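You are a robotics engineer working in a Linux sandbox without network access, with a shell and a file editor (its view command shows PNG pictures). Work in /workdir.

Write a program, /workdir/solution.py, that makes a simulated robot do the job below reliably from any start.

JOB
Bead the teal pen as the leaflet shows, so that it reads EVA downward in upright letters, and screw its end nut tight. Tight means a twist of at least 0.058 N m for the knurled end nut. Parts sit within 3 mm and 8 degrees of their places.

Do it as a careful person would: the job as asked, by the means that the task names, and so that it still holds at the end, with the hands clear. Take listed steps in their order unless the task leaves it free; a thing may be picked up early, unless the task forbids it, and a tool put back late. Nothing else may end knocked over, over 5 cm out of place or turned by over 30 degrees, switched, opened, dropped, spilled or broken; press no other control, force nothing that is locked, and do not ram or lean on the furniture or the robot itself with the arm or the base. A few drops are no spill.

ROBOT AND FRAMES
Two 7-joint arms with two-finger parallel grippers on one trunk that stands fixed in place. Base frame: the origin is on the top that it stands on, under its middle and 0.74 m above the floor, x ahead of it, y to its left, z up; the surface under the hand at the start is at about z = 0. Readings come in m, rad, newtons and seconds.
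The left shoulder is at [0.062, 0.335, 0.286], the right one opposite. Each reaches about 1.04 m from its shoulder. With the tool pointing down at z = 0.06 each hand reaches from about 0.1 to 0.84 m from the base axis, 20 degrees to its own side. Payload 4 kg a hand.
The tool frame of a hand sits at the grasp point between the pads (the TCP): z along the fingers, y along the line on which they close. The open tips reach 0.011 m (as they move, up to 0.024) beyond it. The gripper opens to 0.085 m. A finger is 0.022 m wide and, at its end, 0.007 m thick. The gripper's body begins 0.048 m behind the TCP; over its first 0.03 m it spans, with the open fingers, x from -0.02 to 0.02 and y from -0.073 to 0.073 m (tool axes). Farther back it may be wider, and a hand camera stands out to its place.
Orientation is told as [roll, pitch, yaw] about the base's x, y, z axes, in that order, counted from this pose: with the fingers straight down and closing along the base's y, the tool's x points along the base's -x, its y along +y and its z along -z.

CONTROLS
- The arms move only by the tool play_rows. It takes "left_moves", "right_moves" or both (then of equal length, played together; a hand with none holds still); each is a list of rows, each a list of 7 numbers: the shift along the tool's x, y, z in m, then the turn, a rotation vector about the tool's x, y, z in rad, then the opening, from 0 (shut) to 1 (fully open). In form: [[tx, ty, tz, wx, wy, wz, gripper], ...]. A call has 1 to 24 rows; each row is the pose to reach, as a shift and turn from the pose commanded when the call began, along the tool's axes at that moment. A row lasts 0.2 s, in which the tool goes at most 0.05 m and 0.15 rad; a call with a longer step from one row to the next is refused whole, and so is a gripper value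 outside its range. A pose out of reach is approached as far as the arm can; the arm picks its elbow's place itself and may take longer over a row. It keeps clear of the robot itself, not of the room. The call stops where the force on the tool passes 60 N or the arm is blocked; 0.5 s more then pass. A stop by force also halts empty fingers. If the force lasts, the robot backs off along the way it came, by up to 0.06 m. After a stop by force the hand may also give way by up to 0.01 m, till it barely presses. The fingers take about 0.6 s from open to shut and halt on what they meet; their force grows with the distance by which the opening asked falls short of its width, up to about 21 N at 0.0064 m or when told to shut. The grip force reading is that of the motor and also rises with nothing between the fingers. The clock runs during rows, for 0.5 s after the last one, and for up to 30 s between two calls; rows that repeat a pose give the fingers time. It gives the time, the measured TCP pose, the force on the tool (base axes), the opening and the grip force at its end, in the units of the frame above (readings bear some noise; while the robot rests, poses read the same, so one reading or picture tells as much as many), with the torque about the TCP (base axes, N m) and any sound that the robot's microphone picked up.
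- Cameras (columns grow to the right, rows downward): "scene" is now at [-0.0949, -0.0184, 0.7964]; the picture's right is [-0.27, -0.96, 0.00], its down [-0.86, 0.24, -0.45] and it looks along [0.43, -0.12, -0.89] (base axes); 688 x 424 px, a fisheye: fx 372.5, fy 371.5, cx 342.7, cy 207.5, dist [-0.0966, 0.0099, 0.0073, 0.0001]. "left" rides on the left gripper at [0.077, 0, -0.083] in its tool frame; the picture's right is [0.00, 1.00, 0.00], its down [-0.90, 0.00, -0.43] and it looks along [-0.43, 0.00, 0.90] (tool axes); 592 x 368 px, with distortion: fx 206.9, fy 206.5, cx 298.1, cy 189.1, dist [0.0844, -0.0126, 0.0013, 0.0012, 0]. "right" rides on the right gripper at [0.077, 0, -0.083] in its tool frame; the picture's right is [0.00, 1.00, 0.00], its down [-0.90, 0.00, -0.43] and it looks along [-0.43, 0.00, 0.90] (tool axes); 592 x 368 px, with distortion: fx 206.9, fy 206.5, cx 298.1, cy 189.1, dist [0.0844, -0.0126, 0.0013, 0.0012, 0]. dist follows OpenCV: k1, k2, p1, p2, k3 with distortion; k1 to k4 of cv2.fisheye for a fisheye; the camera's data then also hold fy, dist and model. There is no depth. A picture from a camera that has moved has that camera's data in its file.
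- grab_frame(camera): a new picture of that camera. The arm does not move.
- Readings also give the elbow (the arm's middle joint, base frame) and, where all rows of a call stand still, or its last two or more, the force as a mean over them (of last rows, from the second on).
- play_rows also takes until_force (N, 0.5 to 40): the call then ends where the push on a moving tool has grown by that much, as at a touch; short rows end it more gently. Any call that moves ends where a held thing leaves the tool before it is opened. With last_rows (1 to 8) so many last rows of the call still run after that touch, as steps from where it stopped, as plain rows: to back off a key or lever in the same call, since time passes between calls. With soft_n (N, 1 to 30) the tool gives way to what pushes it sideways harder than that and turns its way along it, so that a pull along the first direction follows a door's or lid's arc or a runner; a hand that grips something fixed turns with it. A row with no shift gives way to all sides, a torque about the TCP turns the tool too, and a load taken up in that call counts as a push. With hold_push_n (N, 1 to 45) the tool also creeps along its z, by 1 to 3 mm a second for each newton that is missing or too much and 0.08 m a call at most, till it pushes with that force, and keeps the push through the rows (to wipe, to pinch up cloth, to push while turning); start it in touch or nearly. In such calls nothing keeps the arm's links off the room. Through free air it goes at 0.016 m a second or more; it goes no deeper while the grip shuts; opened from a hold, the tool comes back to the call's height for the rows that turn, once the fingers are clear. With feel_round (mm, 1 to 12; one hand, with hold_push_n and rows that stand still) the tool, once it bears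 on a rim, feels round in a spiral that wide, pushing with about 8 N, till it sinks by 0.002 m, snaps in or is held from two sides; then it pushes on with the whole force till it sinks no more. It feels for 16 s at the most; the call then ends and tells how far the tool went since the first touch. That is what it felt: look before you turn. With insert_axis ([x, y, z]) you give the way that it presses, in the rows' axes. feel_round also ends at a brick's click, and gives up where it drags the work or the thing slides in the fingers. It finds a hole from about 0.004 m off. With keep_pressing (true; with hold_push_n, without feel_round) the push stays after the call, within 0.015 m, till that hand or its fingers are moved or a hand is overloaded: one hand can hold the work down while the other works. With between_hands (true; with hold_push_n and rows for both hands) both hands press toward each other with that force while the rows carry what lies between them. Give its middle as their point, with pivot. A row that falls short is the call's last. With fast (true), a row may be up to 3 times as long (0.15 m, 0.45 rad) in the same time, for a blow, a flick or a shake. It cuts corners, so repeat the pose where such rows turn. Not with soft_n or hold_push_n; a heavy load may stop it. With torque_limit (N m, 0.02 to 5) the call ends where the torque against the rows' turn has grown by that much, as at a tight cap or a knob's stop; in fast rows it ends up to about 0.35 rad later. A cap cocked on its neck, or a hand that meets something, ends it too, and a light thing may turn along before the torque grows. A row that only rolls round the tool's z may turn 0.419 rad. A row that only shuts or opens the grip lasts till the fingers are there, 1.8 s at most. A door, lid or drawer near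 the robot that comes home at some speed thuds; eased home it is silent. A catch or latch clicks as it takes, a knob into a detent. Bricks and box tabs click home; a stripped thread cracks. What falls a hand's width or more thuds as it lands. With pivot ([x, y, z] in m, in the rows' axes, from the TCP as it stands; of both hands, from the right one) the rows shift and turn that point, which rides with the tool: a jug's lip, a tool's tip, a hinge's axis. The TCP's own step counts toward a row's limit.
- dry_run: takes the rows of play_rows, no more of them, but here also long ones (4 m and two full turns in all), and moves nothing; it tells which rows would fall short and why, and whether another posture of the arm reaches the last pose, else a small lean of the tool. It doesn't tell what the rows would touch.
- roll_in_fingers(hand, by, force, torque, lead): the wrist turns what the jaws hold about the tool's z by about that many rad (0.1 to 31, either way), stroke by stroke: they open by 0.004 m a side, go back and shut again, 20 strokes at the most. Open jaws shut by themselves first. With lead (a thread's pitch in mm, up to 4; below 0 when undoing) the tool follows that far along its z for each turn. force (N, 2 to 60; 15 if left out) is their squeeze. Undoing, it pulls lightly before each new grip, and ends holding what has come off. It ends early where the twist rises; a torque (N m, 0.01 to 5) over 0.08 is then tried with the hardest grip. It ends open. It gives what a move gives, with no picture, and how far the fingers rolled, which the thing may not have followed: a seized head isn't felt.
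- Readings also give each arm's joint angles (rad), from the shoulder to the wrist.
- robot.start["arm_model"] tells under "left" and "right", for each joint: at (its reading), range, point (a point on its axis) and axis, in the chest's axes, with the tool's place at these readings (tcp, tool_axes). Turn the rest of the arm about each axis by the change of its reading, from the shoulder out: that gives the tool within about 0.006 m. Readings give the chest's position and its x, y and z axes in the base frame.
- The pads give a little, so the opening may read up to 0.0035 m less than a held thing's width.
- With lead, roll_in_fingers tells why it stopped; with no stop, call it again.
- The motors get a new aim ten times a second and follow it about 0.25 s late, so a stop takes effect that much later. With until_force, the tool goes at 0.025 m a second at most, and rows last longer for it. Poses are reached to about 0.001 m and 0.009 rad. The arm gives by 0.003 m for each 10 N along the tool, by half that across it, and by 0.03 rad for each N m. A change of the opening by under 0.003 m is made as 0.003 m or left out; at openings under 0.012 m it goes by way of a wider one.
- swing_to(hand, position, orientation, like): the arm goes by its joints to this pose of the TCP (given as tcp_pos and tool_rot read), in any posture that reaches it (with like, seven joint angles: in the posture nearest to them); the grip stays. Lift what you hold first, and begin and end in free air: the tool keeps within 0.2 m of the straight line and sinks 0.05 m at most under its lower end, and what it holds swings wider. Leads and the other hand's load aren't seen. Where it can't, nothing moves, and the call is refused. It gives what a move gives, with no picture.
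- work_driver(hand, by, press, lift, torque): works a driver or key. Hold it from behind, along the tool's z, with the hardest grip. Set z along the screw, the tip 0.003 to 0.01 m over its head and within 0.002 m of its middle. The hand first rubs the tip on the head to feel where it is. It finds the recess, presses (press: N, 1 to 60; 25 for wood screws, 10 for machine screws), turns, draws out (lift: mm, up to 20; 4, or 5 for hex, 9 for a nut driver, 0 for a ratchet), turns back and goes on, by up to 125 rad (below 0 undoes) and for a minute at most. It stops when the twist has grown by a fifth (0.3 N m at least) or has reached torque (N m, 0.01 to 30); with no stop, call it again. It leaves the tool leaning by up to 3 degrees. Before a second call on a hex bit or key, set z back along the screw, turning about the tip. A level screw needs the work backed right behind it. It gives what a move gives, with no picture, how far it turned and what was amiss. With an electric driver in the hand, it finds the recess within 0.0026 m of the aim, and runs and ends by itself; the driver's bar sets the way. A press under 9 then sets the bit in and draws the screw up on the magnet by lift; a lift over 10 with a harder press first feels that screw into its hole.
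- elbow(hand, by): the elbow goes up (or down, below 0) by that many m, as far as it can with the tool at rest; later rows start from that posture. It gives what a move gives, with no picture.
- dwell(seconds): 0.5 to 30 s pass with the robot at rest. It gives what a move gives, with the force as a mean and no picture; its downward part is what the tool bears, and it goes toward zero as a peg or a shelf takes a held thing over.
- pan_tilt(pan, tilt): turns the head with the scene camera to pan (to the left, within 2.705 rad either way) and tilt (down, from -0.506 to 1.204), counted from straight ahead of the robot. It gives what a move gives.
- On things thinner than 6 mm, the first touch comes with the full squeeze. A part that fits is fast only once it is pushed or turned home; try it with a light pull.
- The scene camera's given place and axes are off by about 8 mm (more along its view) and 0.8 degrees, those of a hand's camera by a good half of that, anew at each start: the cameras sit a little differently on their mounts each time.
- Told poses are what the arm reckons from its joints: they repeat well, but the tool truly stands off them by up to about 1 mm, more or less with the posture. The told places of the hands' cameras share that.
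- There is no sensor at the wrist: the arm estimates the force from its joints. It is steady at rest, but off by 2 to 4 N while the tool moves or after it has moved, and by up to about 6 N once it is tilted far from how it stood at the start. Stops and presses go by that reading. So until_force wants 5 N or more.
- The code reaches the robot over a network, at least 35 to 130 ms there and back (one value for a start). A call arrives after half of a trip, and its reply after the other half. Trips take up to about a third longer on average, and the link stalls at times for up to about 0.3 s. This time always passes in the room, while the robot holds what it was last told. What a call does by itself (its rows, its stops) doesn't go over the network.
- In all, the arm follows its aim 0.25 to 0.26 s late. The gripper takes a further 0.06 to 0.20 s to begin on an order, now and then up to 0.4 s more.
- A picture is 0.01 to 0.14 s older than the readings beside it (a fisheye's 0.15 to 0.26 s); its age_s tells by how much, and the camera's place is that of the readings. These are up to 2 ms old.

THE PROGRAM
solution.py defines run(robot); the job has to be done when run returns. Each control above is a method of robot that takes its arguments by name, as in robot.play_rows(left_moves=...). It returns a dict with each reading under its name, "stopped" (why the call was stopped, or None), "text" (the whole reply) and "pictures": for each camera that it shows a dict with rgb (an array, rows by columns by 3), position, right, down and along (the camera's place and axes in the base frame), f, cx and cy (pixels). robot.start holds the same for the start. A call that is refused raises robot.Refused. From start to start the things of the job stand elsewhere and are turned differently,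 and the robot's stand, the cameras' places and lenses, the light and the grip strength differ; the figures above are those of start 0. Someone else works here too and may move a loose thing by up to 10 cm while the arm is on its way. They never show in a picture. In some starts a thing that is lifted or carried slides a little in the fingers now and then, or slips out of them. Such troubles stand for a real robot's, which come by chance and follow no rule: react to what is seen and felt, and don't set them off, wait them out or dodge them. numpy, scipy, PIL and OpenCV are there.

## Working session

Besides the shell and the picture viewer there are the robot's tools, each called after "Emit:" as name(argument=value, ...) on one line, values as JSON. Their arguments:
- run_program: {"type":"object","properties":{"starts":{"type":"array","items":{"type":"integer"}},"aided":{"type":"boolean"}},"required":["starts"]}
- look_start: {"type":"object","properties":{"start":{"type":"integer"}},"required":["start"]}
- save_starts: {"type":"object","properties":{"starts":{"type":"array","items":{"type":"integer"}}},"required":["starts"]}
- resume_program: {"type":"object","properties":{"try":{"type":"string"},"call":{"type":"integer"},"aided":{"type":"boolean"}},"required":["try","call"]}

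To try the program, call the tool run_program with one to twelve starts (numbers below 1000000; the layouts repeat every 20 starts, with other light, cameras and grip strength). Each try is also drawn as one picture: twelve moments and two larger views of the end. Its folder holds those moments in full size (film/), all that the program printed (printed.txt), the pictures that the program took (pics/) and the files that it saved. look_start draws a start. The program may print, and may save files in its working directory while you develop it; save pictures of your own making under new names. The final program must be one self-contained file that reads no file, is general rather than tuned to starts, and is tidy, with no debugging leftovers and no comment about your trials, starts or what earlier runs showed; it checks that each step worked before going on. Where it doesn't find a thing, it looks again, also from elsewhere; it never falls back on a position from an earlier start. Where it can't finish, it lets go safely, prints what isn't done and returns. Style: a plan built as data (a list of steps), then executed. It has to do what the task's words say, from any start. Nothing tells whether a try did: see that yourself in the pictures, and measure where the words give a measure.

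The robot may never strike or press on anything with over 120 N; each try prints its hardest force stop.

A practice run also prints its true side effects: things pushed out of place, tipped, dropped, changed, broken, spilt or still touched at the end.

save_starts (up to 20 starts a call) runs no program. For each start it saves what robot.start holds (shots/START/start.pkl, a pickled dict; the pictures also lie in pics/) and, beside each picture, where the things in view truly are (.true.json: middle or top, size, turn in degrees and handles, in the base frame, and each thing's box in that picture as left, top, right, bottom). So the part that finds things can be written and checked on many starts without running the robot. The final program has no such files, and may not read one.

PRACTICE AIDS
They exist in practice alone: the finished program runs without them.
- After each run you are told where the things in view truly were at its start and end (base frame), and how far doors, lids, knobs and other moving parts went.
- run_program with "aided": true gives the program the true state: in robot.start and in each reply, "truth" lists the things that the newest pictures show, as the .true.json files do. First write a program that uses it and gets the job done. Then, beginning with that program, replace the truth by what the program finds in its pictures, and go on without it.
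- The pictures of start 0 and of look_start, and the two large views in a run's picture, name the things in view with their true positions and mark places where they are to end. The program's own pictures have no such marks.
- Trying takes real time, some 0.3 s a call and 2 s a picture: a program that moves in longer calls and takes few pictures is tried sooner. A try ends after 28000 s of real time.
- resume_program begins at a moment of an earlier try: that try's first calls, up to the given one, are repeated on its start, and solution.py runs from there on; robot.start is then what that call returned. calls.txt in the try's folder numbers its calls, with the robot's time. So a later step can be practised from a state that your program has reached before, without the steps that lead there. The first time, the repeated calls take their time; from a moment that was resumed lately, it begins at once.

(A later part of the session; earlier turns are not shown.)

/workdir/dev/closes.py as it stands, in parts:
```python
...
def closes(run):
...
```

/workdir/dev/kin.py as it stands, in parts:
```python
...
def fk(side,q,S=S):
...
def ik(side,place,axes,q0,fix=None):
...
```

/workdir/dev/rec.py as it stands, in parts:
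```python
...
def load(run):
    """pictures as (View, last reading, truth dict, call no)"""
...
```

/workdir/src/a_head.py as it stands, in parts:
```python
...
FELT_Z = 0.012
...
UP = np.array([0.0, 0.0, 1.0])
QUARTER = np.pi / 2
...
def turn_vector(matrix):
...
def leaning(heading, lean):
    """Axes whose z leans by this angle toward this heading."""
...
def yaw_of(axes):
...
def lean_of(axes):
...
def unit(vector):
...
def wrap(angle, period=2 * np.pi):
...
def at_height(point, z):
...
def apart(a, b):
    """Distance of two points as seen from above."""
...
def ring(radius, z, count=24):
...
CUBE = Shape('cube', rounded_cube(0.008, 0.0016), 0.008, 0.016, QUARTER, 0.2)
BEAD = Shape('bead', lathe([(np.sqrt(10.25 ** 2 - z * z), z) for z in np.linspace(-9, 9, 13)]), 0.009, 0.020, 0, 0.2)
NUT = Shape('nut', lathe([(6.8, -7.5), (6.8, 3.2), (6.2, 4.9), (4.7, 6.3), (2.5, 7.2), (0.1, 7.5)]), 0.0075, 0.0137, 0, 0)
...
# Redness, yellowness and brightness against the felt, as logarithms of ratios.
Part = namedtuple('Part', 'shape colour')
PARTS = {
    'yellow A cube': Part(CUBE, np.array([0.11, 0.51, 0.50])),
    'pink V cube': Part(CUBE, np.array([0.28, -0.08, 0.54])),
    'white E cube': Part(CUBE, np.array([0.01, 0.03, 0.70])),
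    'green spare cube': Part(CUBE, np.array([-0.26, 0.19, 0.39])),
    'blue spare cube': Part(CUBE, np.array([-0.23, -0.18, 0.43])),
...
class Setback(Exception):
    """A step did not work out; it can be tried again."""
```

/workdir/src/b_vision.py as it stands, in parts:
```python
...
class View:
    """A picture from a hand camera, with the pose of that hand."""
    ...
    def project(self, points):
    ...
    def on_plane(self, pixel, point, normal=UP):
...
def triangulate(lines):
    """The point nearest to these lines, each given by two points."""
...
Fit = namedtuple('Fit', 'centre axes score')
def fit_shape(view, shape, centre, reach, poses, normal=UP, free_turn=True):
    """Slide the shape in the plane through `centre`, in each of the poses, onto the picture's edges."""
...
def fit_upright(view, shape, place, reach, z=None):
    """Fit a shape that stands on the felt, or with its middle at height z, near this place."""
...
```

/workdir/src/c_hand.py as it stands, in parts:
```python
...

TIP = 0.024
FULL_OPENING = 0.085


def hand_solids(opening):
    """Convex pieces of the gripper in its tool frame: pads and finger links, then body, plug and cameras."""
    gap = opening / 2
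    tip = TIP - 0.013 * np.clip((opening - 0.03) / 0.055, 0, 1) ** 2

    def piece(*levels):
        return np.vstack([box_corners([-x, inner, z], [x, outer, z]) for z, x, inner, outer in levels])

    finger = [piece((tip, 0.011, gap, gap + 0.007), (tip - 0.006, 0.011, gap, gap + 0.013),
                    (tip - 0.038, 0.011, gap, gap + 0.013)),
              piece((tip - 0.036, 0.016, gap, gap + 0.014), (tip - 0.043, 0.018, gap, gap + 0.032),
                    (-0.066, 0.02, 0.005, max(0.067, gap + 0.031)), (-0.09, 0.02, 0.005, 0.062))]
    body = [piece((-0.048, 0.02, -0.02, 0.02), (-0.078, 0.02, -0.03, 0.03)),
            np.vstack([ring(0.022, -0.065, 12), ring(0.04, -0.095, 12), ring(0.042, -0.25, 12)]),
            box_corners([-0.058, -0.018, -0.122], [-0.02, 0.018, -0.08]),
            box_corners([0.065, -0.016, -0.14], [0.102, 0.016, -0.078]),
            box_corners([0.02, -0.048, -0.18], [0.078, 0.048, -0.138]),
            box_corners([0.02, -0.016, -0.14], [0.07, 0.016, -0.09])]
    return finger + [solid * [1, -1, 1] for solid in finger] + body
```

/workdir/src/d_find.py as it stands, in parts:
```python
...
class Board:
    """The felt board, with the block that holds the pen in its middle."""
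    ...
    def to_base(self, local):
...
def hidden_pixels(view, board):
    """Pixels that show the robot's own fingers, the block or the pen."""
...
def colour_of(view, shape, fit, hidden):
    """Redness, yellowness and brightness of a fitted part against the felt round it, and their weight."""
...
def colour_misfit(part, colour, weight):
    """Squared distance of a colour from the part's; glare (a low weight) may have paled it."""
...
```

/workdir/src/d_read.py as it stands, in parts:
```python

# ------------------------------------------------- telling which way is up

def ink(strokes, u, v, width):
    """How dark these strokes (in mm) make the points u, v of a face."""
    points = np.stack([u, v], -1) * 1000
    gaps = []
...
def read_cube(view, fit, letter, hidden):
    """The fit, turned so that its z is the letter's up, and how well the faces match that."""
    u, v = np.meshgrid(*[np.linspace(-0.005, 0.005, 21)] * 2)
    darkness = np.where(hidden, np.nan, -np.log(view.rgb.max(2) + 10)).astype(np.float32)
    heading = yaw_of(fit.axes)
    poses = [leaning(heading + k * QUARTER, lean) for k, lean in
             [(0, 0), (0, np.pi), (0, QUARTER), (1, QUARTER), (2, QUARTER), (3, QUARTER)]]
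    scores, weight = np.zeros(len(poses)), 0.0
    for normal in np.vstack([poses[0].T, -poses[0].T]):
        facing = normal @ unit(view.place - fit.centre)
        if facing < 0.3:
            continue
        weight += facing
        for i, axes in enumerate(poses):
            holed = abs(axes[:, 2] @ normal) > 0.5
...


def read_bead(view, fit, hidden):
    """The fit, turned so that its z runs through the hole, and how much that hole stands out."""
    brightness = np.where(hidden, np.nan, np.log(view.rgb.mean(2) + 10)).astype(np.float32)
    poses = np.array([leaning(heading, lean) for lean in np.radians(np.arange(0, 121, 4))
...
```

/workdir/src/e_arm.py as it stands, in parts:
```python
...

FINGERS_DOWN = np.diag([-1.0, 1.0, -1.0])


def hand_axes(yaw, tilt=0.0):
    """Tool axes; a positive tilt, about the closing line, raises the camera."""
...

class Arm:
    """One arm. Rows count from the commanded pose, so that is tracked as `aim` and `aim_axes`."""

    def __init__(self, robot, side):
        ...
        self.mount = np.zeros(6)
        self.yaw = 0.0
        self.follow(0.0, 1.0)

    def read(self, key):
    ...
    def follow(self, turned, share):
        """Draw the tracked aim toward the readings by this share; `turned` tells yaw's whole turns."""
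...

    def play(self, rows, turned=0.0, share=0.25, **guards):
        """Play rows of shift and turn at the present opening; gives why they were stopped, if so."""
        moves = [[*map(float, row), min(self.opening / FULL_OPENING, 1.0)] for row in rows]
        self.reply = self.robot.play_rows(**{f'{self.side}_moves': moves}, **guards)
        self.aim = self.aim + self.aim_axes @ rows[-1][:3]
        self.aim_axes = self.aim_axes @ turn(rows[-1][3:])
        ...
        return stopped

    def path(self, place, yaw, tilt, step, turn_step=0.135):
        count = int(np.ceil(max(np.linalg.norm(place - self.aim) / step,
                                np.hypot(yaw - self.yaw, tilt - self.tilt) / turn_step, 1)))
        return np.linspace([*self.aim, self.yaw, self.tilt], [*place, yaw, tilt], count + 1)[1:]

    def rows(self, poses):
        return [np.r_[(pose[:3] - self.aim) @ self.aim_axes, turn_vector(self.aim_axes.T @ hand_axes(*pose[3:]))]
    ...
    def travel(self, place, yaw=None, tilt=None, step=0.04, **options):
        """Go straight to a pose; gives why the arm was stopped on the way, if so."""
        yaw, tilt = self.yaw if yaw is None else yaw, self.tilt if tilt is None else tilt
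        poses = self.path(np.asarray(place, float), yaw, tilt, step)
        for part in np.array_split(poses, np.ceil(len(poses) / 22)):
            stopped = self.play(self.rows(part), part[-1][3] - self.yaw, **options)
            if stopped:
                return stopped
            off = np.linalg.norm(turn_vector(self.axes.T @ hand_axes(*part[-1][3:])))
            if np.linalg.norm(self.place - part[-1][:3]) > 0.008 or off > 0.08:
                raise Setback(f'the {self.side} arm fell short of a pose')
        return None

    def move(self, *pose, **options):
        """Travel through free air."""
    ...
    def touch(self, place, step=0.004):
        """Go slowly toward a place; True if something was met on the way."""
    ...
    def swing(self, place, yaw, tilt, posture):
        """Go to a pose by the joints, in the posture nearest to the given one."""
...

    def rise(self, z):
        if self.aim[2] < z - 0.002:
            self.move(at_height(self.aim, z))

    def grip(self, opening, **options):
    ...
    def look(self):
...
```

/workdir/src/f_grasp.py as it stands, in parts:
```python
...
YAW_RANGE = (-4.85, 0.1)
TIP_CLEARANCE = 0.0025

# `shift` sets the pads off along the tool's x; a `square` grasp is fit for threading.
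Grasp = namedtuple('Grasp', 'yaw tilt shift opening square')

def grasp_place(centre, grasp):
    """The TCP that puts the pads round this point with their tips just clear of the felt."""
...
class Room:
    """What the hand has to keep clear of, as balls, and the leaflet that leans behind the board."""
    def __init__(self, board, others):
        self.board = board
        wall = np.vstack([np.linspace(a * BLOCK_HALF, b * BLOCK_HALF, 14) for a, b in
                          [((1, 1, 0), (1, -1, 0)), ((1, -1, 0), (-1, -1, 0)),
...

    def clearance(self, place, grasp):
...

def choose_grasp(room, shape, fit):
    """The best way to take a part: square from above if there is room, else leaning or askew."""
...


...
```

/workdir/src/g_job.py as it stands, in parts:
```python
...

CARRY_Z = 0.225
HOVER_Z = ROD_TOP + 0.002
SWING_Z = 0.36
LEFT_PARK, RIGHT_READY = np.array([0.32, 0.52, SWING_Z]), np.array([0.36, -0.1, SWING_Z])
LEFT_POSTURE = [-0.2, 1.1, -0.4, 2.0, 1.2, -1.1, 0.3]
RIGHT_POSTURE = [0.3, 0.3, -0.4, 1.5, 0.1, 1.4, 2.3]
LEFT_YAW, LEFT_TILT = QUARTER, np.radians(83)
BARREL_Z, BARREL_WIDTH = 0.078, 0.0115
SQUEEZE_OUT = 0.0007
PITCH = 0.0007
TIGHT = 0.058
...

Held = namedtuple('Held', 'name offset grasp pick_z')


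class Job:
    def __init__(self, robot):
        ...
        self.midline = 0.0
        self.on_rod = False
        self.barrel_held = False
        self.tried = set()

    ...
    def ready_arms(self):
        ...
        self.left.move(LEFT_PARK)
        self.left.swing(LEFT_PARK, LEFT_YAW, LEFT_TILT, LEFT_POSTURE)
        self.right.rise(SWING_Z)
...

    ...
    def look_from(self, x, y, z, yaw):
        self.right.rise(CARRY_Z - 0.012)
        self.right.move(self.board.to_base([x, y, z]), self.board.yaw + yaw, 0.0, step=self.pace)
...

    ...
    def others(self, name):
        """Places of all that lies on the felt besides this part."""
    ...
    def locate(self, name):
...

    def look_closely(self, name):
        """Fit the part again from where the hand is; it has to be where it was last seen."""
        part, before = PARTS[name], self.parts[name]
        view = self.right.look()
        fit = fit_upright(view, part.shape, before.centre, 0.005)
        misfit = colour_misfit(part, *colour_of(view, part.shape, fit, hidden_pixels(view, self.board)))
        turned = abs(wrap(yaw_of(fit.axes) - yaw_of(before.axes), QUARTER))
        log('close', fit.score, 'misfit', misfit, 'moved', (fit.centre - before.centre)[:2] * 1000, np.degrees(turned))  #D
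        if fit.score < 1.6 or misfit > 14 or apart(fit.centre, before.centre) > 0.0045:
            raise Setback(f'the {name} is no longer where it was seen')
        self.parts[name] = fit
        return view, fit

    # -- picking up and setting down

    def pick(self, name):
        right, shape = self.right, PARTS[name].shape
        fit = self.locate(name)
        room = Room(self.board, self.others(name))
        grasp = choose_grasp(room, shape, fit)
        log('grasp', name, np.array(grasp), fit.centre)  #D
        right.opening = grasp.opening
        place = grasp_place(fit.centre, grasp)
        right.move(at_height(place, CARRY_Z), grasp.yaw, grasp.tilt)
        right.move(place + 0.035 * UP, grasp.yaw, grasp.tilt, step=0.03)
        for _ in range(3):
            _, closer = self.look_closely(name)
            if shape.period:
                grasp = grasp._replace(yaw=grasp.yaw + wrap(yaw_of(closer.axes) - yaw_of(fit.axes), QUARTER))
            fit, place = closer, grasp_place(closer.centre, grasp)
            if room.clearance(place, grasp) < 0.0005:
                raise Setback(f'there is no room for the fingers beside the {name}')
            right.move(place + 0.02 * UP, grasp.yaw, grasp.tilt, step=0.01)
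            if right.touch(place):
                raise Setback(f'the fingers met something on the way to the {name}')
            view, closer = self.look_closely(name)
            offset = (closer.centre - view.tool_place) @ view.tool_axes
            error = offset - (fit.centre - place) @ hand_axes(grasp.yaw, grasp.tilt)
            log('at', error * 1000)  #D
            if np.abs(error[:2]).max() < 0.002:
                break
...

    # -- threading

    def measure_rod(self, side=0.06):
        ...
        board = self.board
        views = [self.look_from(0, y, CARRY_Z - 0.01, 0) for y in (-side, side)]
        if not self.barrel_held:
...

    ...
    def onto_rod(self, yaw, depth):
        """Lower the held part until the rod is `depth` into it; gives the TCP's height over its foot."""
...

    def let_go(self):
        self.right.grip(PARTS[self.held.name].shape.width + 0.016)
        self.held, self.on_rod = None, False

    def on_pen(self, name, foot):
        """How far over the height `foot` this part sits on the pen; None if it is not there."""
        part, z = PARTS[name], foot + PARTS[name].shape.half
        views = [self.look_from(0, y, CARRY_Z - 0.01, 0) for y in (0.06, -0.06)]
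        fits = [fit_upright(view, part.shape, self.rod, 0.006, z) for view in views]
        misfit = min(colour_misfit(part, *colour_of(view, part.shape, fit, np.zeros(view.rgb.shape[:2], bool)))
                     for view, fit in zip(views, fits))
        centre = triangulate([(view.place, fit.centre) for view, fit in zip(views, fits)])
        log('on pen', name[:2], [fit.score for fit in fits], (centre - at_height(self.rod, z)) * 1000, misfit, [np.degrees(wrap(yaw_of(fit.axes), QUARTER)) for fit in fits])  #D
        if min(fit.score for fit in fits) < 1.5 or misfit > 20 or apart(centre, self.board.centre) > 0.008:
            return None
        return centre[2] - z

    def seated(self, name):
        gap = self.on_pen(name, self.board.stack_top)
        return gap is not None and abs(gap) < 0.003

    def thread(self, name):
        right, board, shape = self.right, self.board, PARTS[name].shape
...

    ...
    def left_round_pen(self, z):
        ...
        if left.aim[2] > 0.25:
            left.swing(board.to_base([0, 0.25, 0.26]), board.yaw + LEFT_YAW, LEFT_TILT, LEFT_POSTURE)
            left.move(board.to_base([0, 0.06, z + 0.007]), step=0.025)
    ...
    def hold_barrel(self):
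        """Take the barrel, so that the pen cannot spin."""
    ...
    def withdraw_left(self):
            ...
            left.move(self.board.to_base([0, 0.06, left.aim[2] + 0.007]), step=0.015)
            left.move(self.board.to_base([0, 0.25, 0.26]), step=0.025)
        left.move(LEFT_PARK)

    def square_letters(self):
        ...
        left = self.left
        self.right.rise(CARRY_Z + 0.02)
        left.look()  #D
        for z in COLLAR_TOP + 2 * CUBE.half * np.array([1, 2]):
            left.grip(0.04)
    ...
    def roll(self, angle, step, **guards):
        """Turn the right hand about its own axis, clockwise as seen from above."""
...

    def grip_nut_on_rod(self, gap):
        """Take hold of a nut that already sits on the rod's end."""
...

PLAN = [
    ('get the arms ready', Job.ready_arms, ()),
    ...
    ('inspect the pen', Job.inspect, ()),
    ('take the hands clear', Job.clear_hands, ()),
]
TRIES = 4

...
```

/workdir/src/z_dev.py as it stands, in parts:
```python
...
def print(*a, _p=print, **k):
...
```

View /tmp/s.png

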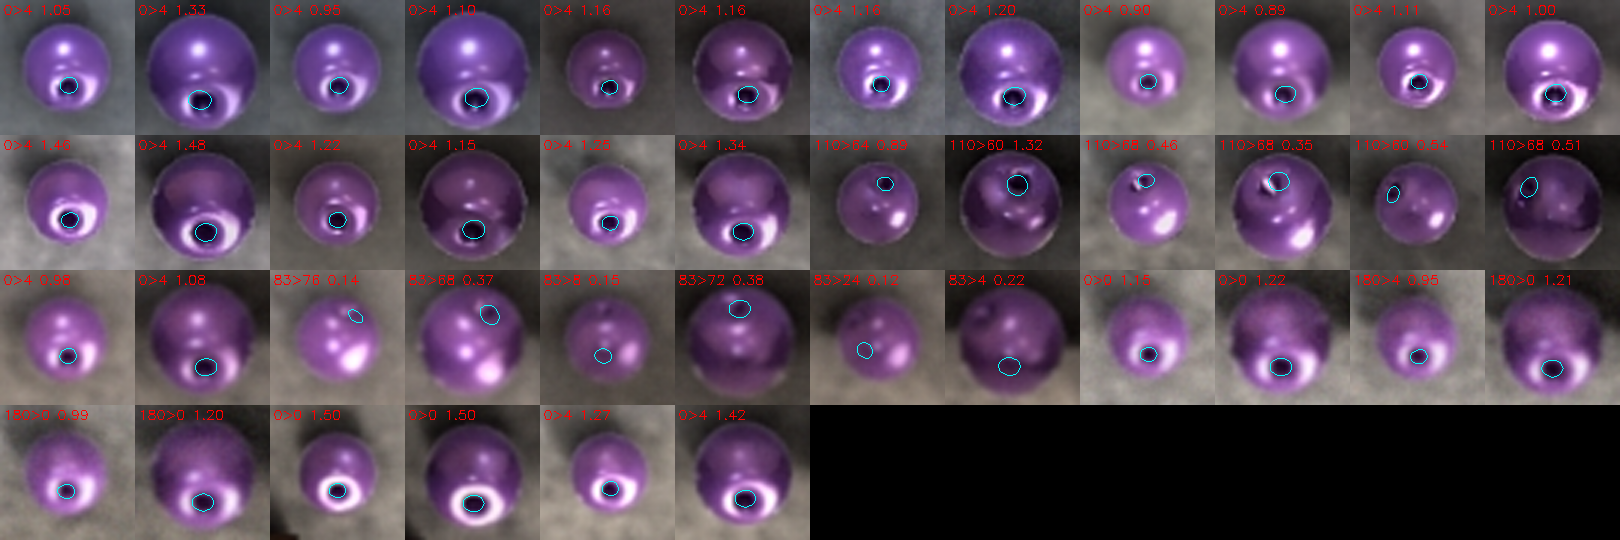

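```bash
cd /workdir; cat > /tmp/a.py <<'E'
exec(open('/workdir/dev/kin.py').read())
import itertools
for i in (0,5,9,14): 
    s=pickle.load(open(f'/workdir/shots/{i}/start.pkl','rb')); print(np.array(s['arm_model']['right']['point'][1])+s['chest position'],end=' ')
print()
pre=[[-1.674,0.688,-1.918,1.641,0.649,1.735,2.93],[-0.08,0.01,0.56,1.68,-0.01,1.45,-2.49],[1.54,-0.88,1.0,1.69,0.76,1.92,2.69]]
for place,yaw in [((0.32,0.52,0.36),1.57),((0.42,0.5,0.4),2.3),((0.45,0.5,0.4),2.7),((0.42,0.46,0.42),2.0),((0.45,0.45,0.45),1.57)]:
    for like in ([-0.2,1.1,-0.4,2.0,1.2,-1.1,0.3],):
        q,e=ik('left',np.array(place),hand_axes(yaw,np.radians(83)),np.array(like))
        print(place,yaw,q,round(e,2),fk('left',q)[2][3])
E
python3 /tmp/a.py
```

```text
[ 0.06 -0.33  0.29] [ 0.06 -0.33  0.29] [ 0.06 -0.34  0.29] [ 0.06 -0.33  0.29] 
(0.32, 0.52, 0.36) 1.57 [-0.98  0.81  0.19  1.38  2.47 -2.34 -0.42] 0.0 [0.22 0.59 0.58]
(0.42, 0.5, 0.4) 2.3 [-1.06  0.5   0.2   1.84  1.96 -1.9  -0.69] 0.0 [0.15 0.51 0.65]
(0.45, 0.5, 0.4) 2.7 [-1.05  0.31  0.2   2.18  1.7  -1.59 -0.65] 0.0 [0.12 0.45 0.69]
(0.42, 0.46, 0.42) 2.0 [-0.96  0.55  0.15  1.67  2.05 -2.04 -0.75] 0.0 [0.18 0.51 0.64]
(0.45, 0.45, 0.45) 1.57 [-0.79  0.74  0.08  1.19  2.04 -2.31 -0.95] 0.0 [0.26 0.54 0.6 ]
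```

```bash
cd /workdir; python3 - <<'E'
def edit(path,pairs):
    s=open(path).read()
    for a,b in pairs:
        assert a in s,(path,a)
        s=s.replace(a,b,1)
    open(path,'w').write(s)
edit('src/c_hand.py',[("ring(0.042, -0.25, 12)","ring(0.045, -0.36, 12)"),
 ("TIP = 0.024\n","TIP = 0.024\nWRIST = 0.31\n")])
edit('src/e_arm.py',[("""        self.yaw = 0.0
        self.follow(0.0, 1.0)
""","""        self.shoulder = np.add(robot.start['chest position'], robot.start['arm_model'][side]['point'][1])
        self.yaw = 0.0
        self.follow(0.0, 1.0)
"""),
("""    def path(self, place, yaw, tilt, step, turn_step=0.135):
        count = int(np.ceil(max(np.linalg.norm(place - self.aim) / step,
                                np.hypot(yaw - self.yaw, tilt - self.tilt) / turn_step, 1)))
        return np.linspace([*self.aim, self.yaw, self.tilt], [*place, yaw, tilt], count + 1)[1:]

""",""),
("""        poses = self.path(np.asarray(place, float), yaw, tilt, step)
        for part in np.array_split(poses, np.ceil(len(poses) / 22)):
            stopped = self.play(self.rows(part), part[-1][3] - self.yaw, **options)
            if stopped:
                return stopped
            off = np.linalg.norm(turn_vector(self.axes.T @ hand_axes(*part[-1][3:])))
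            if np.linalg.norm(self.place - part[-1][:3]) > 0.008 or off > 0.08:
                raise Setback(f'the {self.side} arm fell short of a pose')
        return None
""","""        for _ in range(4):
            poses = between([*self.aim, self.yaw, self.tilt], [*place, yaw, tilt], step, 0.135)
            part = np.array_split(poses, np.ceil(len(poses) / 22))[0]
            stopped = self.play(self.rows(part), part[-1][3] - self.yaw, **options)
            if stopped or len(part) == len(poses):
                break
        off = np.linalg.norm(turn_vector(self.axes.T @ hand_axes(yaw, tilt)))
        if not stopped and (np.linalg.norm(self.place - place) > 0.008 or off > 0.08):
            raise Setback(f'the {self.side} arm fell short of a pose')
        return stopped
"""),
("""    def rise(self, z):
        if self.aim[2] < z - 0.002:
            self.move(at_height(self.aim, z))
""","""    def wrist(self, place, yaw, tilt):
        \"\"\"From the shoulder to the wrist.\"\"\"
        return place - WRIST * hand_axes(yaw, tilt)[:, 2] - self.shoulder

    def above(self, place, yaw, tilt, z):
        \"\"\"The point at height z over a place, drawn toward the shoulder if the arm is too short for it.\"\"\"
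        wrist = self.wrist(at_height(place, z), yaw, tilt)
        excess = max(np.hypot(*wrist[:2]) - np.sqrt(FARTHEST ** 2 - wrist[2] ** 2), 0)
        return at_height(place, z) - excess * unit(at_height(wrist, 0))

    def way_down(self, place, yaw, tilt):
        \"\"\"The corners of the way over the pen and down to a place.\"\"\"
        return [self.above(place, yaw, tilt, CARRY_Z), place + CLOSE * UP, place]

    def in_range(self, place, yaw, tilt):
        return all(NEAREST < np.linalg.norm(self.wrist(p, yaw, tilt)) < FARTHEST for p in (place, place + CLOSE * UP))

    def reaches(self, place, yaw, tilt):
        \"\"\"Whether the robot finds the whole way down to this pose within its reach.\"\"\"
        corners = [[*self.aim, self.yaw, self.tilt]] + [[*p, yaw, tilt] for p in self.way_down(place, yaw, tilt)]
        rows = self.rows(np.vstack([between(a, b, 0.1, 0.5) for a, b in zip(corners, corners[1:])]))
        text = self.robot.dry_run(**self.moves(rows))['text']
        if not text.startswith('every'): log('dry', yaw, tilt, text[:150])  #D
        return text.startswith('every row is in reach')

    def rise(self, z=CARRY_Z, step=0.04):
        if self.aim[2] < z - 0.002:
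            top = self.above(self.aim, self.yaw, self.tilt, z)
            if apart(top, self.aim) > 0.001:
                self.move(at_height(self.aim, min(self.aim[2] + CLOSE, z)), step=step)
            self.move(top, step=step)
"""),
("""        moves = [[*map(float, row), min(self.opening / FULL_OPENING, 1.0)] for row in rows]
        self.reply = self.robot.play_rows(**{f'{self.side}_moves': moves}, **guards)
""","""        self.reply = self.robot.play_rows(**self.moves(rows), **guards)
"""),
("""    def play(self, rows""","""    def moves(self, rows):
        return {f'{self.side}_moves': [[*map(float, row), min(self.opening / FULL_OPENING, 1.0)] for row in rows]}

    def play(self, rows"""),
("""class Arm:""","""def between(start, end, step, turn_step):
    \"\"\"Evenly spaced poses (x, y, z, yaw, tilt) after the first one, up to the second.\"\"\"
    change = np.subtract(end, start)
    count = np.ceil(max(np.linalg.norm(change[:3]) / step, np.linalg.norm(change[3:]) / turn_step, 1))
    return np.linspace(start, end, int(count) + 1)[1:]


class Arm:"""),
("FINGERS_DOWN = np.diag([-1.0, 1.0, -1.0])\n","FINGERS_DOWN = np.diag([-1.0, 1.0, -1.0])\nCARRY_Z, CLOSE = 0.225, 0.035\nNEAREST, FARTHEST = 0.26, 0.71\n"),
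])
s=open('src/f_grasp.py').read()
s=s[:s.index("def choose_grasp")]+'''def crowding(gap):
    return (600 * max(0.008 - gap, 0)) ** 2


def standing_grasps(shape, fit):
    """Grasps after which a pitch of the hand stands a fallen part up, or turns it half way."""
    heading, lean = yaw_of(fit.axes), lean_of(fit.axes)
    if lean > 3 * QUARTER / 2:
        ends = [(heading + k * QUARTER, QUARTER) for k in range(4)]
    elif shape is BEAD:
        ends = [(heading, lean), (heading + np.pi, np.pi - lean)]
    else:
        ends = [(heading, lean)]
    return [Grasp(wrap(toward - np.pi - np.mean(YAW_RANGE)) + np.mean(YAW_RANGE), LOW_TILT, 0.0,
                  round(shape.width + 0.018, 3), False, min(pitch, QUARTER))
            for toward, pitch in ends if pitch < QUARTER + 0.25]


def rate_grasps(arm, room, shape, fit):
    """The ways to take a part, best first: square from above if there is room, else leaning or askew."""
    upright = lean_of(fit.axes) < LEANS
    cornered = shape is CUBE or shape is NUT and not upright
    rated = [] if upright else [(abs(grasp.yaw - STANDING_YAW) - 20, grasp) for grasp in standing_grasps(shape, fit)]
    first = yaw_of(fit.axes) % np.radians(15) if cornered else 0.0
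    for yaw in np.arange(first - 2 * np.pi, YAW_RANGE[1], np.radians(15)):
        askew = abs(wrap(yaw - yaw_of(fit.axes), QUARTER)) if cornered else 0.0
        width = shape.width + 0.005 * np.sin(2 * askew)
        for tilt, shift, slack in product((0, 0.2, -0.2, 0.4, -0.4, 0.6), (0, 0.004, -0.004), (0.018, 0.009)):
            square = upright and askew < 0.01 and not tilt and not shift
            cost = (slack < 0.01) + 0.4 * abs(yaw + 0.5) + 5 * (not square) + 4 * abs(tilt) + 200 * abs(shift) + 6 * askew
            rated.append((cost, Grasp(yaw, tilt, shift, round(width + slack, 3), square, 0.0)))
    usable = []
    for cost, grasp in rated:
        place = grasp_place(fit.centre, grasp)
        if YAW_RANGE[0] < grasp.yaw < YAW_RANGE[1] and arm.in_range(place, grasp.yaw, grasp.tilt):
            gap = room.clearance(place, grasp)
            if gap > 0.0015:
                usable.append((cost + crowding(gap), tuple(place), grasp))
    return sorted(usable)


def rate_releases(arm, room, held):
    """The ways to put a held part on a free spot, best first; a fallen one is laid ready to be stood up."""
    board, tilt = room.board, held.grasp.tilt + held.grasp.pitch
    spots = [board.to_base([x, y, FELT_Z + PARTS[held.name].shape.half])
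             for x in np.arange(-0.06, 0.061, 0.03) for y in np.arange(-0.24, 0.241, 0.03)]
    usable = []
    for spot in spots:
        free = min([apart(spot, other) for other in room.others], default=1)
        if apart(spot, board.centre) < 0.11 or free < 0.04 or not 0.32 < apart(spot, arm.shoulder) < 0.56:
            continue
        for yaw in np.arange(YAW_RANGE[0] + 0.14, YAW_RANGE[1], np.radians(15)):
            grasp, axes = held.grasp._replace(yaw=yaw, tilt=tilt), hand_axes(yaw, tilt)
            place = spot - axes @ held.offset
            place[2] = max(place[2], FELT_Z + 0.0015 + TIP * np.cos(tilt) + 0.011 * abs(np.sin(tilt)))
            if not arm.in_range(place, yaw, tilt):
                continue
            gap = room.clearance(place, grasp)
            axis = axes @ held.axis
            astray = abs(wrap(np.arctan2(axis[1], axis[0]) - STANDING_YAW - np.pi)) * np.hypot(*axis[:2])
            cost = (crowding(gap / 2) + 3 * apart(place, arm.aim) + 60 * max(0.07 - free, 0) + 3 * astray
                    + 0.1 * abs(yaw - arm.yaw) + 2 * bool(grasp.pitch) * abs(yaw - STANDING_YAW))
            if gap > 0.003:
                usable.append((cost, tuple(place), grasp))
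    return sorted(usable)
'''
open('src/f_grasp.py','w').write(s)
edit('src/f_grasp.py',[("""# `shift` sets the pads off along the tool's x; a `square` grasp is fit for threading.
Grasp = namedtuple('Grasp', 'yaw tilt shift opening square')""","""LOW_TILT, STANDING_YAW = np.radians(-30), -QUARTER
LEANS = 0.45

# `shift` sets the pads off along the tool's x; a `square` grasp is fit for threading;
# `pitch` is the tilt that is added before the part is put down again.
Grasp = namedtuple('Grasp', 'yaw tilt shift opening square pitch')

# `offset` and `axis` are the part's middle and its up in the tool frame.
Held = namedtuple('Held', 'name offset axis grasp')"""),("TIP_CLEARANCE = 0.0025\n\n","TIP_CLEARANCE = 0.0025\n"),
("        self.board = board\n","        self.board, self.others = board, others\n")])
s=open('src/g_job.py').read()
a=s.index("    def look_closely(self, name):"); b=s.index("    # -- threading")
s=s[:a]+'''    def look_closely(self, name):
        """Fit the part again from where the hand is, and read which way up it lies."""
        part, before = PARTS[name], self.parts[name]
        view = self.right.look()
        hidden = hidden_pixels(view, self.board)
        fit = fit_resting(view, part, before, hidden)
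        misfit = colour_misfit(part, *colour_of(view, part.shape, fit, hidden))
        log('close', fit.score, 'misfit', misfit, 'moved', (fit.centre - before.centre)[:2] * 1000, np.degrees([yaw_of(fit.axes), lean_of(fit.axes)]))  #D
        if fit.score < 1.6 or misfit > 14 or apart(fit.centre, before.centre) > 0.0055:
            raise Setback(f'the {name} is no longer where it was seen')
        self.parts[name] = fit
        return view, fit

    # -- picking up and setting down

    def go_over(self, options):
        """Go to just above the best of these rated poses that is in reach."""
        right = self.right
        right.rise(step=self.pace)
        for _, place, grasp in options[:80]:
            if right.reaches(np.array(place), grasp.yaw, grasp.tilt):
                break
        else:
            raise Setback('there is no room for the hand')
        if not self.held:
            right.opening = grasp.opening
        top, close, place = right.way_down(np.array(place), grasp.yaw, grasp.tilt)
        right.move(top, grasp.yaw, grasp.tilt, step=self.pace)
        right.move(close, step=0.03)
        return place, grasp

    def get_round(self, name):
        """Bring the open fingers round a part; None if a close look shows that it needs another grasp."""
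        right, shape, fit = self.right, PARTS[name].shape, self.parts[name]
        room = Room(self.board, self.others(name))
        _, grasp = self.go_over(rate_grasps(right, room, shape, fit))
        log('grasp', name, np.array(grasp), fit.centre)  #D
        for _ in range(3):
            _, closer = self.look_closely(name)
            turned = turned_by(shape, fit, closer)
            if turned is None:
                return None
            grasp = grasp._replace(yaw=grasp.yaw + turned)
            fit, place = closer, grasp_place(closer.centre, grasp)
            if room.clearance(place, grasp) < 0.0005:
                return None
            right.move(place + 0.02 * UP, grasp.yaw, grasp.tilt, step=0.01)
            if right.touch(place):
                raise Setback(f'the fingers met something on the way to the {name}')
            view, closer = self.look_closely(name)
            if turned_by(shape, fit, closer) is None:
                return None
            offset = (closer.centre - view.tool_place) @ view.tool_axes
            error = offset - (fit.centre - place) @ hand_axes(grasp.yaw, grasp.tilt)
            log('at', error * 1000)  #D
            if np.abs(error).max() < 0.002:
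                return Held(name, offset * [1, 0, 1], closer.axes[:, 2] @ view.tool_axes, grasp)
            right.move(place + 0.025 * UP)
        return None

    def pick(self, name):
        right, shape = self.right, PARTS[name].shape
        self.locate(name)
        for _ in range(6):
            held = self.get_round(name)
            if held:
                break
        else:
            raise Setback(f'the fingers did not get round the {name}')
        right.grip(0.0)
        log('shut', right.width, right.read('force'))  #D
        if not shape.width - 0.004 < right.width < shape.width + 0.007:
            right.grip(held.grasp.opening)
            raise Setback(f'the fingers missed the {name}')
        square = held.grasp.square and abs(right.width - shape.width) < 0.0013
        self.held = held._replace(grasp=held.grasp._replace(square=square))
        right.rise(step=self.pace)

    def set_down(self):
        """Put the held part on a free spot of the felt."""
        right, held = self.right, self.held
        place, grasp = self.go_over(rate_releases(right, Room(self.board, self.others(held.name)), held))
        log('set down', place, np.array(grasp))  #D
        right.move(place + 0.012 * UP, step=0.01)
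        right.touch(place - 0.001 * UP, step=0.002)
        self.let_go()
        spot = place + hand_axes(grasp.yaw, grasp.tilt) @ held.offset
        self.parts[held.name] = self.parts[held.name]._replace(centre=spot)
        right.rise()

    def let_go(self):
        self.right.grip(self.held.grasp.opening)
        self.held, self.on_rod = None, False

    def fetch(self, name):
        """Take a part upright and squarely; one that has fallen or lies in a tight spot is put right first."""
        for _ in range(8):
            self.pick(name)
            if self.held.grasp.square:
                return
            self.set_down()
        raise Setback(f'the {name} could not be taken squarely')

    def held_offset(self, view):
        """Where the held part's middle is in the tool frame; it may have slid a little along the fingers."""
        name, offset = self.held[:2]
        shape = PARTS[name].shape
        if self.right.width < shape.width - 0.003:
            raise Setback(f'the {name} slipped out of the fingers')
        fit = fit_shape(view, shape._replace(holed=4 * shape.holed), view.tool_place + view.tool_axes @ offset, 0.004,
                        [view.tool_axes @ FINGERS_DOWN], normal=view.tool_axes[:, 0], free_turn=False)
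        seen = (fit.centre - view.tool_place) @ view.tool_axes
        log('held', fit.score, (seen - offset) * 1000, self.right.width)  #D
        if fit.score < 1.6 + 5 * shape.holed or abs(seen[2] - offset[2]) > 0.0035:
            raise Setback(f'the {name} slid in the fingers')
        if shape.holed:
            self.midline = np.clip(seen[1], -0.001, 0.001)
        return np.array([offset[0], self.midline, seen[2]])

'''+s[b:]
a=s.index("    def let_go(self):\n        self.right.grip(PARTS"); b=s.index("    def thread(self, name):")
s=s[:a]+'''    def on_pen(self, name, foot):
        """The middle of this part if it sits on the pen at about the height `foot`, else None."""
        part, z = PARTS[name], foot + PARTS[name].shape.half
        views = [self.look_from(0, y, CARRY_Z, 0) for y in (0.06, -0.06)]
        fits = [fit_upright(view, part.shape, self.rod, 0.006, z) for view in views]
        misfit = min(colour_misfit(part, *colour_of(view, part.shape, fit, np.zeros(view.rgb.shape[:2], bool)))
                     for view, fit in zip(views, fits))
        centre = triangulate([(view.place, fit.centre) for view, fit in zip(views, fits)])
        log('on pen', name[:2], [fit.score for fit in fits], (centre - at_height(self.rod, z)) * 1000, misfit, [np.degrees(wrap(yaw_of(fit.axes), QUARTER)) for fit in fits])  #D
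        there = min(fit.score for fit in fits) > 1.5 and misfit < 20 and apart(centre, self.board.centre) < 0.008
        return centre if there and abs(centre[2] - z) < 0.005 else None

    def seated(self, name):
        return self.on_pen(name, self.board.stack_top) is not None

'''+s[b:]
a=s.index("    def grip_nut_on_rod"); b=s.index("PLAN = [")
s=s[:a]+'''    def round_nut(self):
        """Bring the open right fingers round the nut on the rod; False if it is not there."""
        right, board = self.right, self.board
        if self.at_nut:
            return True
        if self.on_pen('end nut', board.stack_top + 0.002) is None:
            return False
        self.hold_barrel()
        centre = self.on_pen('end nut', board.stack_top + 0.002)
        if centre is None:
            return False
        place = centre + NUT_DEPTH * UP
        right.opening = NUT.width + 0.018
        right.move(at_height(place, CARRY_Z), board.yaw, 0.0)
        if right.touch(place):
            raise Setback('the fingers met something on the way to the nut')
        self.at_nut = True
        return True

    def start_nut(self):
        """Set the nut on the rod and turn it in until a light pull does not lift it off."""
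        right = self.right
        if 'end nut' in self.tried and self.round_nut():
            right.grip(0.0)
        else:
            self.tried.add('end nut')
            self.fetch('end nut')
            self.hold_barrel()
            self.onto_rod(self.board.yaw, 0.0012)
            self.at_nut = True
        for _ in range(2):
            stopped = self.roll(2.4, 0.2, hold_push_n=5)
            log('turn', right.place, right.read('force'), right.read('joint angles')[6], stopped)  #D
        start = right.place
        right.travel(start + 0.006 * UP, step=0.001, share=0, until_force=10)
        rose = right.place[2] - start[2]
        log('pull', rose * 1000, right.read('force'), bool(right.reply['stopped']))  #D
        right.touch(start, step=0.001)
        if rose > 0.003 or right.width < NUT.width - 0.003:
            raise Setback('the nut did not catch the thread')
        right.grip(NUT.width + 0.018)
        self.held, self.on_rod = None, False
        self.roll(-2.4, 0.4)
        log('free', right.place - start)  #D

    def screw(self, angle, force, torque):
        """Roll the nut in the fingers; True if its twist reached this torque."""
        right = self.right
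        if not self.round_nut():
            raise Setback('the nut is not on the pen')
        right.reply = self.robot.roll_in_fingers(hand='right', by=angle, force=force, torque=torque, lead=PITCH * 1000)
        right.follow(0.0, 1)
        log('roll', right.place, right.reply['stopped'], right.reply.get('fingers rolled'), right.read('joint angles')[6])  #D
        self.left.look()  #D
        return 'rose to the torque asked' in (right.reply['stopped'] or '')

    def run_nut_down(self):
        if not any(self.screw(12, 15, 0.8 * TIGHT) for _ in range(5)):
            raise Setback('the nut does not come home')

    def tighten_nut(self):
        if not any(self.screw(0.8, 30, 1.38 * TIGHT) for _ in range(2)):
            raise Setback('the nut does not come tight')
        self.leave_nut()

    def leave_nut(self):
        if self.at_nut:
            self.right.grip(NUT.width + 0.018)
            self.held, self.on_rod, self.at_nut = None, False, False
        self.right.rise()

    def inspect(self):
        centre = self.on_pen('end nut', self.board.stack_top)
        if centre is None or centre[2] > self.board.stack_top + NUT.half + 0.002:
            raise Setback('the nut does not sit on the focal bead')

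    def clear_hands(self):
        """Let go safely: a part that is on the rod stays there, any other is put on the felt."""
        if self.held and (self.on_rod or self.right.width < 0.006):
            self.let_go()
        self.leave_nut()
        self.withdraw_left()
        if self.held:
            self.set_down()

    def stand_back(self):
        self.clear_hands()
        self.right.move(RIGHT_READY, 0.0, 0.0)


'''+s[b:]
open('src/g_job.py','w').write(s)
edit('src/g_job.py',[("CARRY_Z = 0.225\n",""),("Held = namedtuple('Held', 'name offset grasp pick_z')\n\n",""),
("LEFT_PARK, RIGHT_READY = np.array([0.32, 0.52, SWING_Z])","LEFT_PARK, RIGHT_READY = np.array([0.38, 0.55, SWING_Z])"),
("self.left.swing(LEFT_PARK, LEFT_YAW, LEFT_TILT, LEFT_POSTURE)","self.left.swing(LEFT_PARK, PARK_YAW, PARK_TILT, LEFT_POSTURE)"),
("LEFT_YAW, LEFT_TILT = QUARTER, np.radians(83)\n","LEFT_YAW, LEFT_TILT = QUARTER, np.radians(83)\nPARK_YAW, PARK_TILT = 2.2, 1.0\n"),
("SQUEEZE_OUT = 0.0007\n","NUT_DEPTH = 0.018\n"),
("        self.on_rod = False\n        self.barrel_held","        self.on_rod = False\n        self.at_nut = False\n        self.barrel_held"),
("self.right.rise(CARRY_Z - 0.012)","self.right.rise(step=self.pace)"),
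("self.look_from(0, y, CARRY_Z - 0.01, 0) for y in (-side, side)","self.look_from(0, y, CARRY_Z, 0) for y in (-side, side)"),
("""            left.swing(board.to_base([0, 0.25, 0.26])""","""            self.right.move(board.to_base([0, -0.06, CARRY_Z]), board.yaw, 0.0, step=self.pace)
            left.swing(board.to_base([0, 0.25, 0.26])"""),
("""            left.move(self.board.to_base([0, 0.25, 0.26]), step=0.025)
        left.move(LEFT_PARK)""","""            left.move(self.board.to_base([0, 0.25, 0.26]), step=0.025)
        if apart(left.aim, LEFT_PARK) > 0.02:
            left.move(LEFT_PARK, PARK_YAW, PARK_TILT)"""),
("        self.right.rise(CARRY_Z + 0.02)\n        left.look()  #D\n",""),
("Job.clear_hands, ()","Job.stand_back, ()"),("TRIES = 4","TRIES = 8"),
])
edit('src/a_head.py',[("Part = namedtuple('Part', 'shape colour')","Part = namedtuple('Part', 'shape colour letter', defaults=[None])"),
("0.51, 0.50]))","0.51, 0.50]), 'A')"),("-0.08, 0.54]))","-0.08, 0.54]), 'V')"),("0.03, 0.70]))","0.03, 0.70]), 'E')")])
s=open('src/d_read.py').read()
s+='''

def fit_resting(view, part, before, hidden):
    """Fit a part that lies on the felt any way up, near an earlier fit; the z of the new fit is the part's up."""
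    shape = part.shape
    fit = fit_upright(view, shape, before.centre, 0.006)
    if shape is CUBE:
        return read_cube(view, fit, part.letter, hidden)[0]
    if shape is NUT:
        poses = [leaning(heading, QUARTER) for heading in np.radians(np.arange(0, 360, 10))]
        lying = fit_shape(view, shape, at_height(before.centre, FELT_Z + shape.width / 2), 0.006, poses)
        log('nut', fit.score, lying.score)  #D
        return lying if lying.score > fit.score + 0.05 else fit
    read, contrast = read_bead(view, fit, hidden)
    if lean_of(read.axes) < LEANS and contrast > 0.5:
        return fit
    centre = view.on_plane(view.project(fit.centre), (FELT_Z + shape.width / 2) * UP)
    read, contrast = read_bead(view, fit._replace(centre=centre), hidden)
    if contrast > 0.3 and lean_of(read.axes) > LEANS:
        return read
    toward_camera = view.place - centre
    return read._replace(axes=leaning(np.arctan2(toward_camera[1], toward_camera[0]) + np.pi / 3, QUARTER))


def turned_by(shape, before, after):
    """The small turn about the vertical between two fits of a part; None if they lie in different ways."""
    lean = lean_of(after.axes)
    if abs(lean - lean_of(before.axes)) > LEANS:
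        return None
    change = yaw_of(after.axes) - yaw_of(before.axes)
    if np.sin(lean) < 0.1:
        return wrap(change, QUARTER) if shape is CUBE else 0.0
    return wrap(change) if abs(wrap(change)) < LEANS else None
'''
s=s.replace("# ------------------------------------------------- telling which way is up\n","# ------------------------------------------------- telling which way is up\n\nLEANS = 0.45\n\n")
s=s.replace("view.rgb.mean(2) + 10","view.rgb.max(2) + 10")
open('src/d_read.py','w').write(s)
edit('src/f_grasp.py',[("LEANS = 0.45\n","")])
E
python3 build.py; cat > /tmp/a.py <<'E'
exec(open('/workdir/dev/rec.py').read())
C=pickle.load(open('/tmp/closes.pkl','rb'))
last=[]
def log(*a): last.append(a)
for run,p,name,d,t,bc in C:
    v=View.__new__(View); v.__dict__.update(d); v.rgb=v.rgb.astype(np.float32)
    sh=PARTS[name].shape; hid=hidden_pixels(v,Board(bc,0))
    if sh is CUBE: continue
    last.clear(); t0=time.time()
    f=fit_resting(v,PARTS[name],Fit(np.array(t['centre']),np.eye(3),0),hid)
    if sh is NUT or t['tilt'] not in (0,180) or lean_of(f.axes)>0: print(run,p,name[:3],t['tilt'],round(np.degrees(lean_of(f.axes))),np.array([x for x in last[-1] if not isinstance(x,str)]),round(time.time()-t0,1))
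E
python3 /tmp/a.py
```

```text
1392 lines
013_start43 46 end 0 0 [2.14 1.99] 0.1
013_start43 47 end 0 0 [2.09 1.99] 0.1
013_start46 49 end 0 0 [2.07 1.91] 0.1
013_start46 50 end 0 0 [2.09 2.  ] 0.1
014_start53 38 end 0 0 [2.11 1.92] 0.1
014_start53 39 end 0 0 [2.12 2.  ] 0.1
014_start59 35 end 0 0 [2.06 1.89] 0.1
014_start59 36 end 0 0 [2.19 2.11] 0.1
018_start61 43 end 0 0 [2.09 1.91] 0.1
018_start61 44 end 0 0 [2.16 2.04] 0.1
018_start64 46 end 0 0 [2.01 1.85] 0.1
018_start64 47 end 0 0 [2.1  1.99] 0.1
018_start66 52 end 0 0 [2.1  1.91] 0.1
018_start66 53 end 0 0 [2.12 2.  ] 0.1
018_start68 68 pur 110 64 [0.77 0.07] 0.1
018_start68 69 pur 110 60 [1.25 0.22] 0.1
018_start68 75 pur 110 68 [0.38 0.  ] 0.1
018_start68 76 pur 110 90 [0.3 0. ] 0.1
018_start68 108 pur 110 60 [0.48 0.09] 0.1
018_start68 109 pur 110 72 [0.4  0.06] 0.1
018_start72 44 pur 83 90 [0.11 0.  ] 0.1
018_start72 45 pur 83 68 [0.34 0.  ] 0.1
018_start72 55 pur 83 90 [0.13 0.13] 0.1
018_start72 56 pur 83 72 [0.34 0.16] 0.1
018_start72 63 pur 83 90 [0.08 0.  ] 0.1
018_start72 64 pur 83 90 [0.18 0.18] 0.1
018_start75 72 end 0 0 [1.98 1.87] 0.1
018_start75 73 end 0 0 [2.04 1.98] 0.1
018_start77 47 end 0 0 [1.98 1.82] 0.1
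018_start77 48 end 0 0 [2.12 2.04] 0.1
```

```bash
cd /workdir; ls; wc -l src/*.py; ls runs | tail -20
```

```text
build.py
dev
pics
runs
shots
solution.py
src
start0
  120 src/a_head.py
  176 src/b_vision.py
   28 src/c_hand.py
  155 src/d_find.py
   96 src/d_read.py
  149 src/e_arm.py
  121 src/f_grasp.py
  508 src/g_job.py
   39 src/z_dev.py
 1392 total
013_start46
014_start42
014_start53
014_start58
014_start59
015_start42
016_start42
017_start18
017_start3
017_start7
017_start8
018_start61
018_start64
018_start66
018_start68
018_start72
018_start75
018_start77
018_start78
019_start61
```

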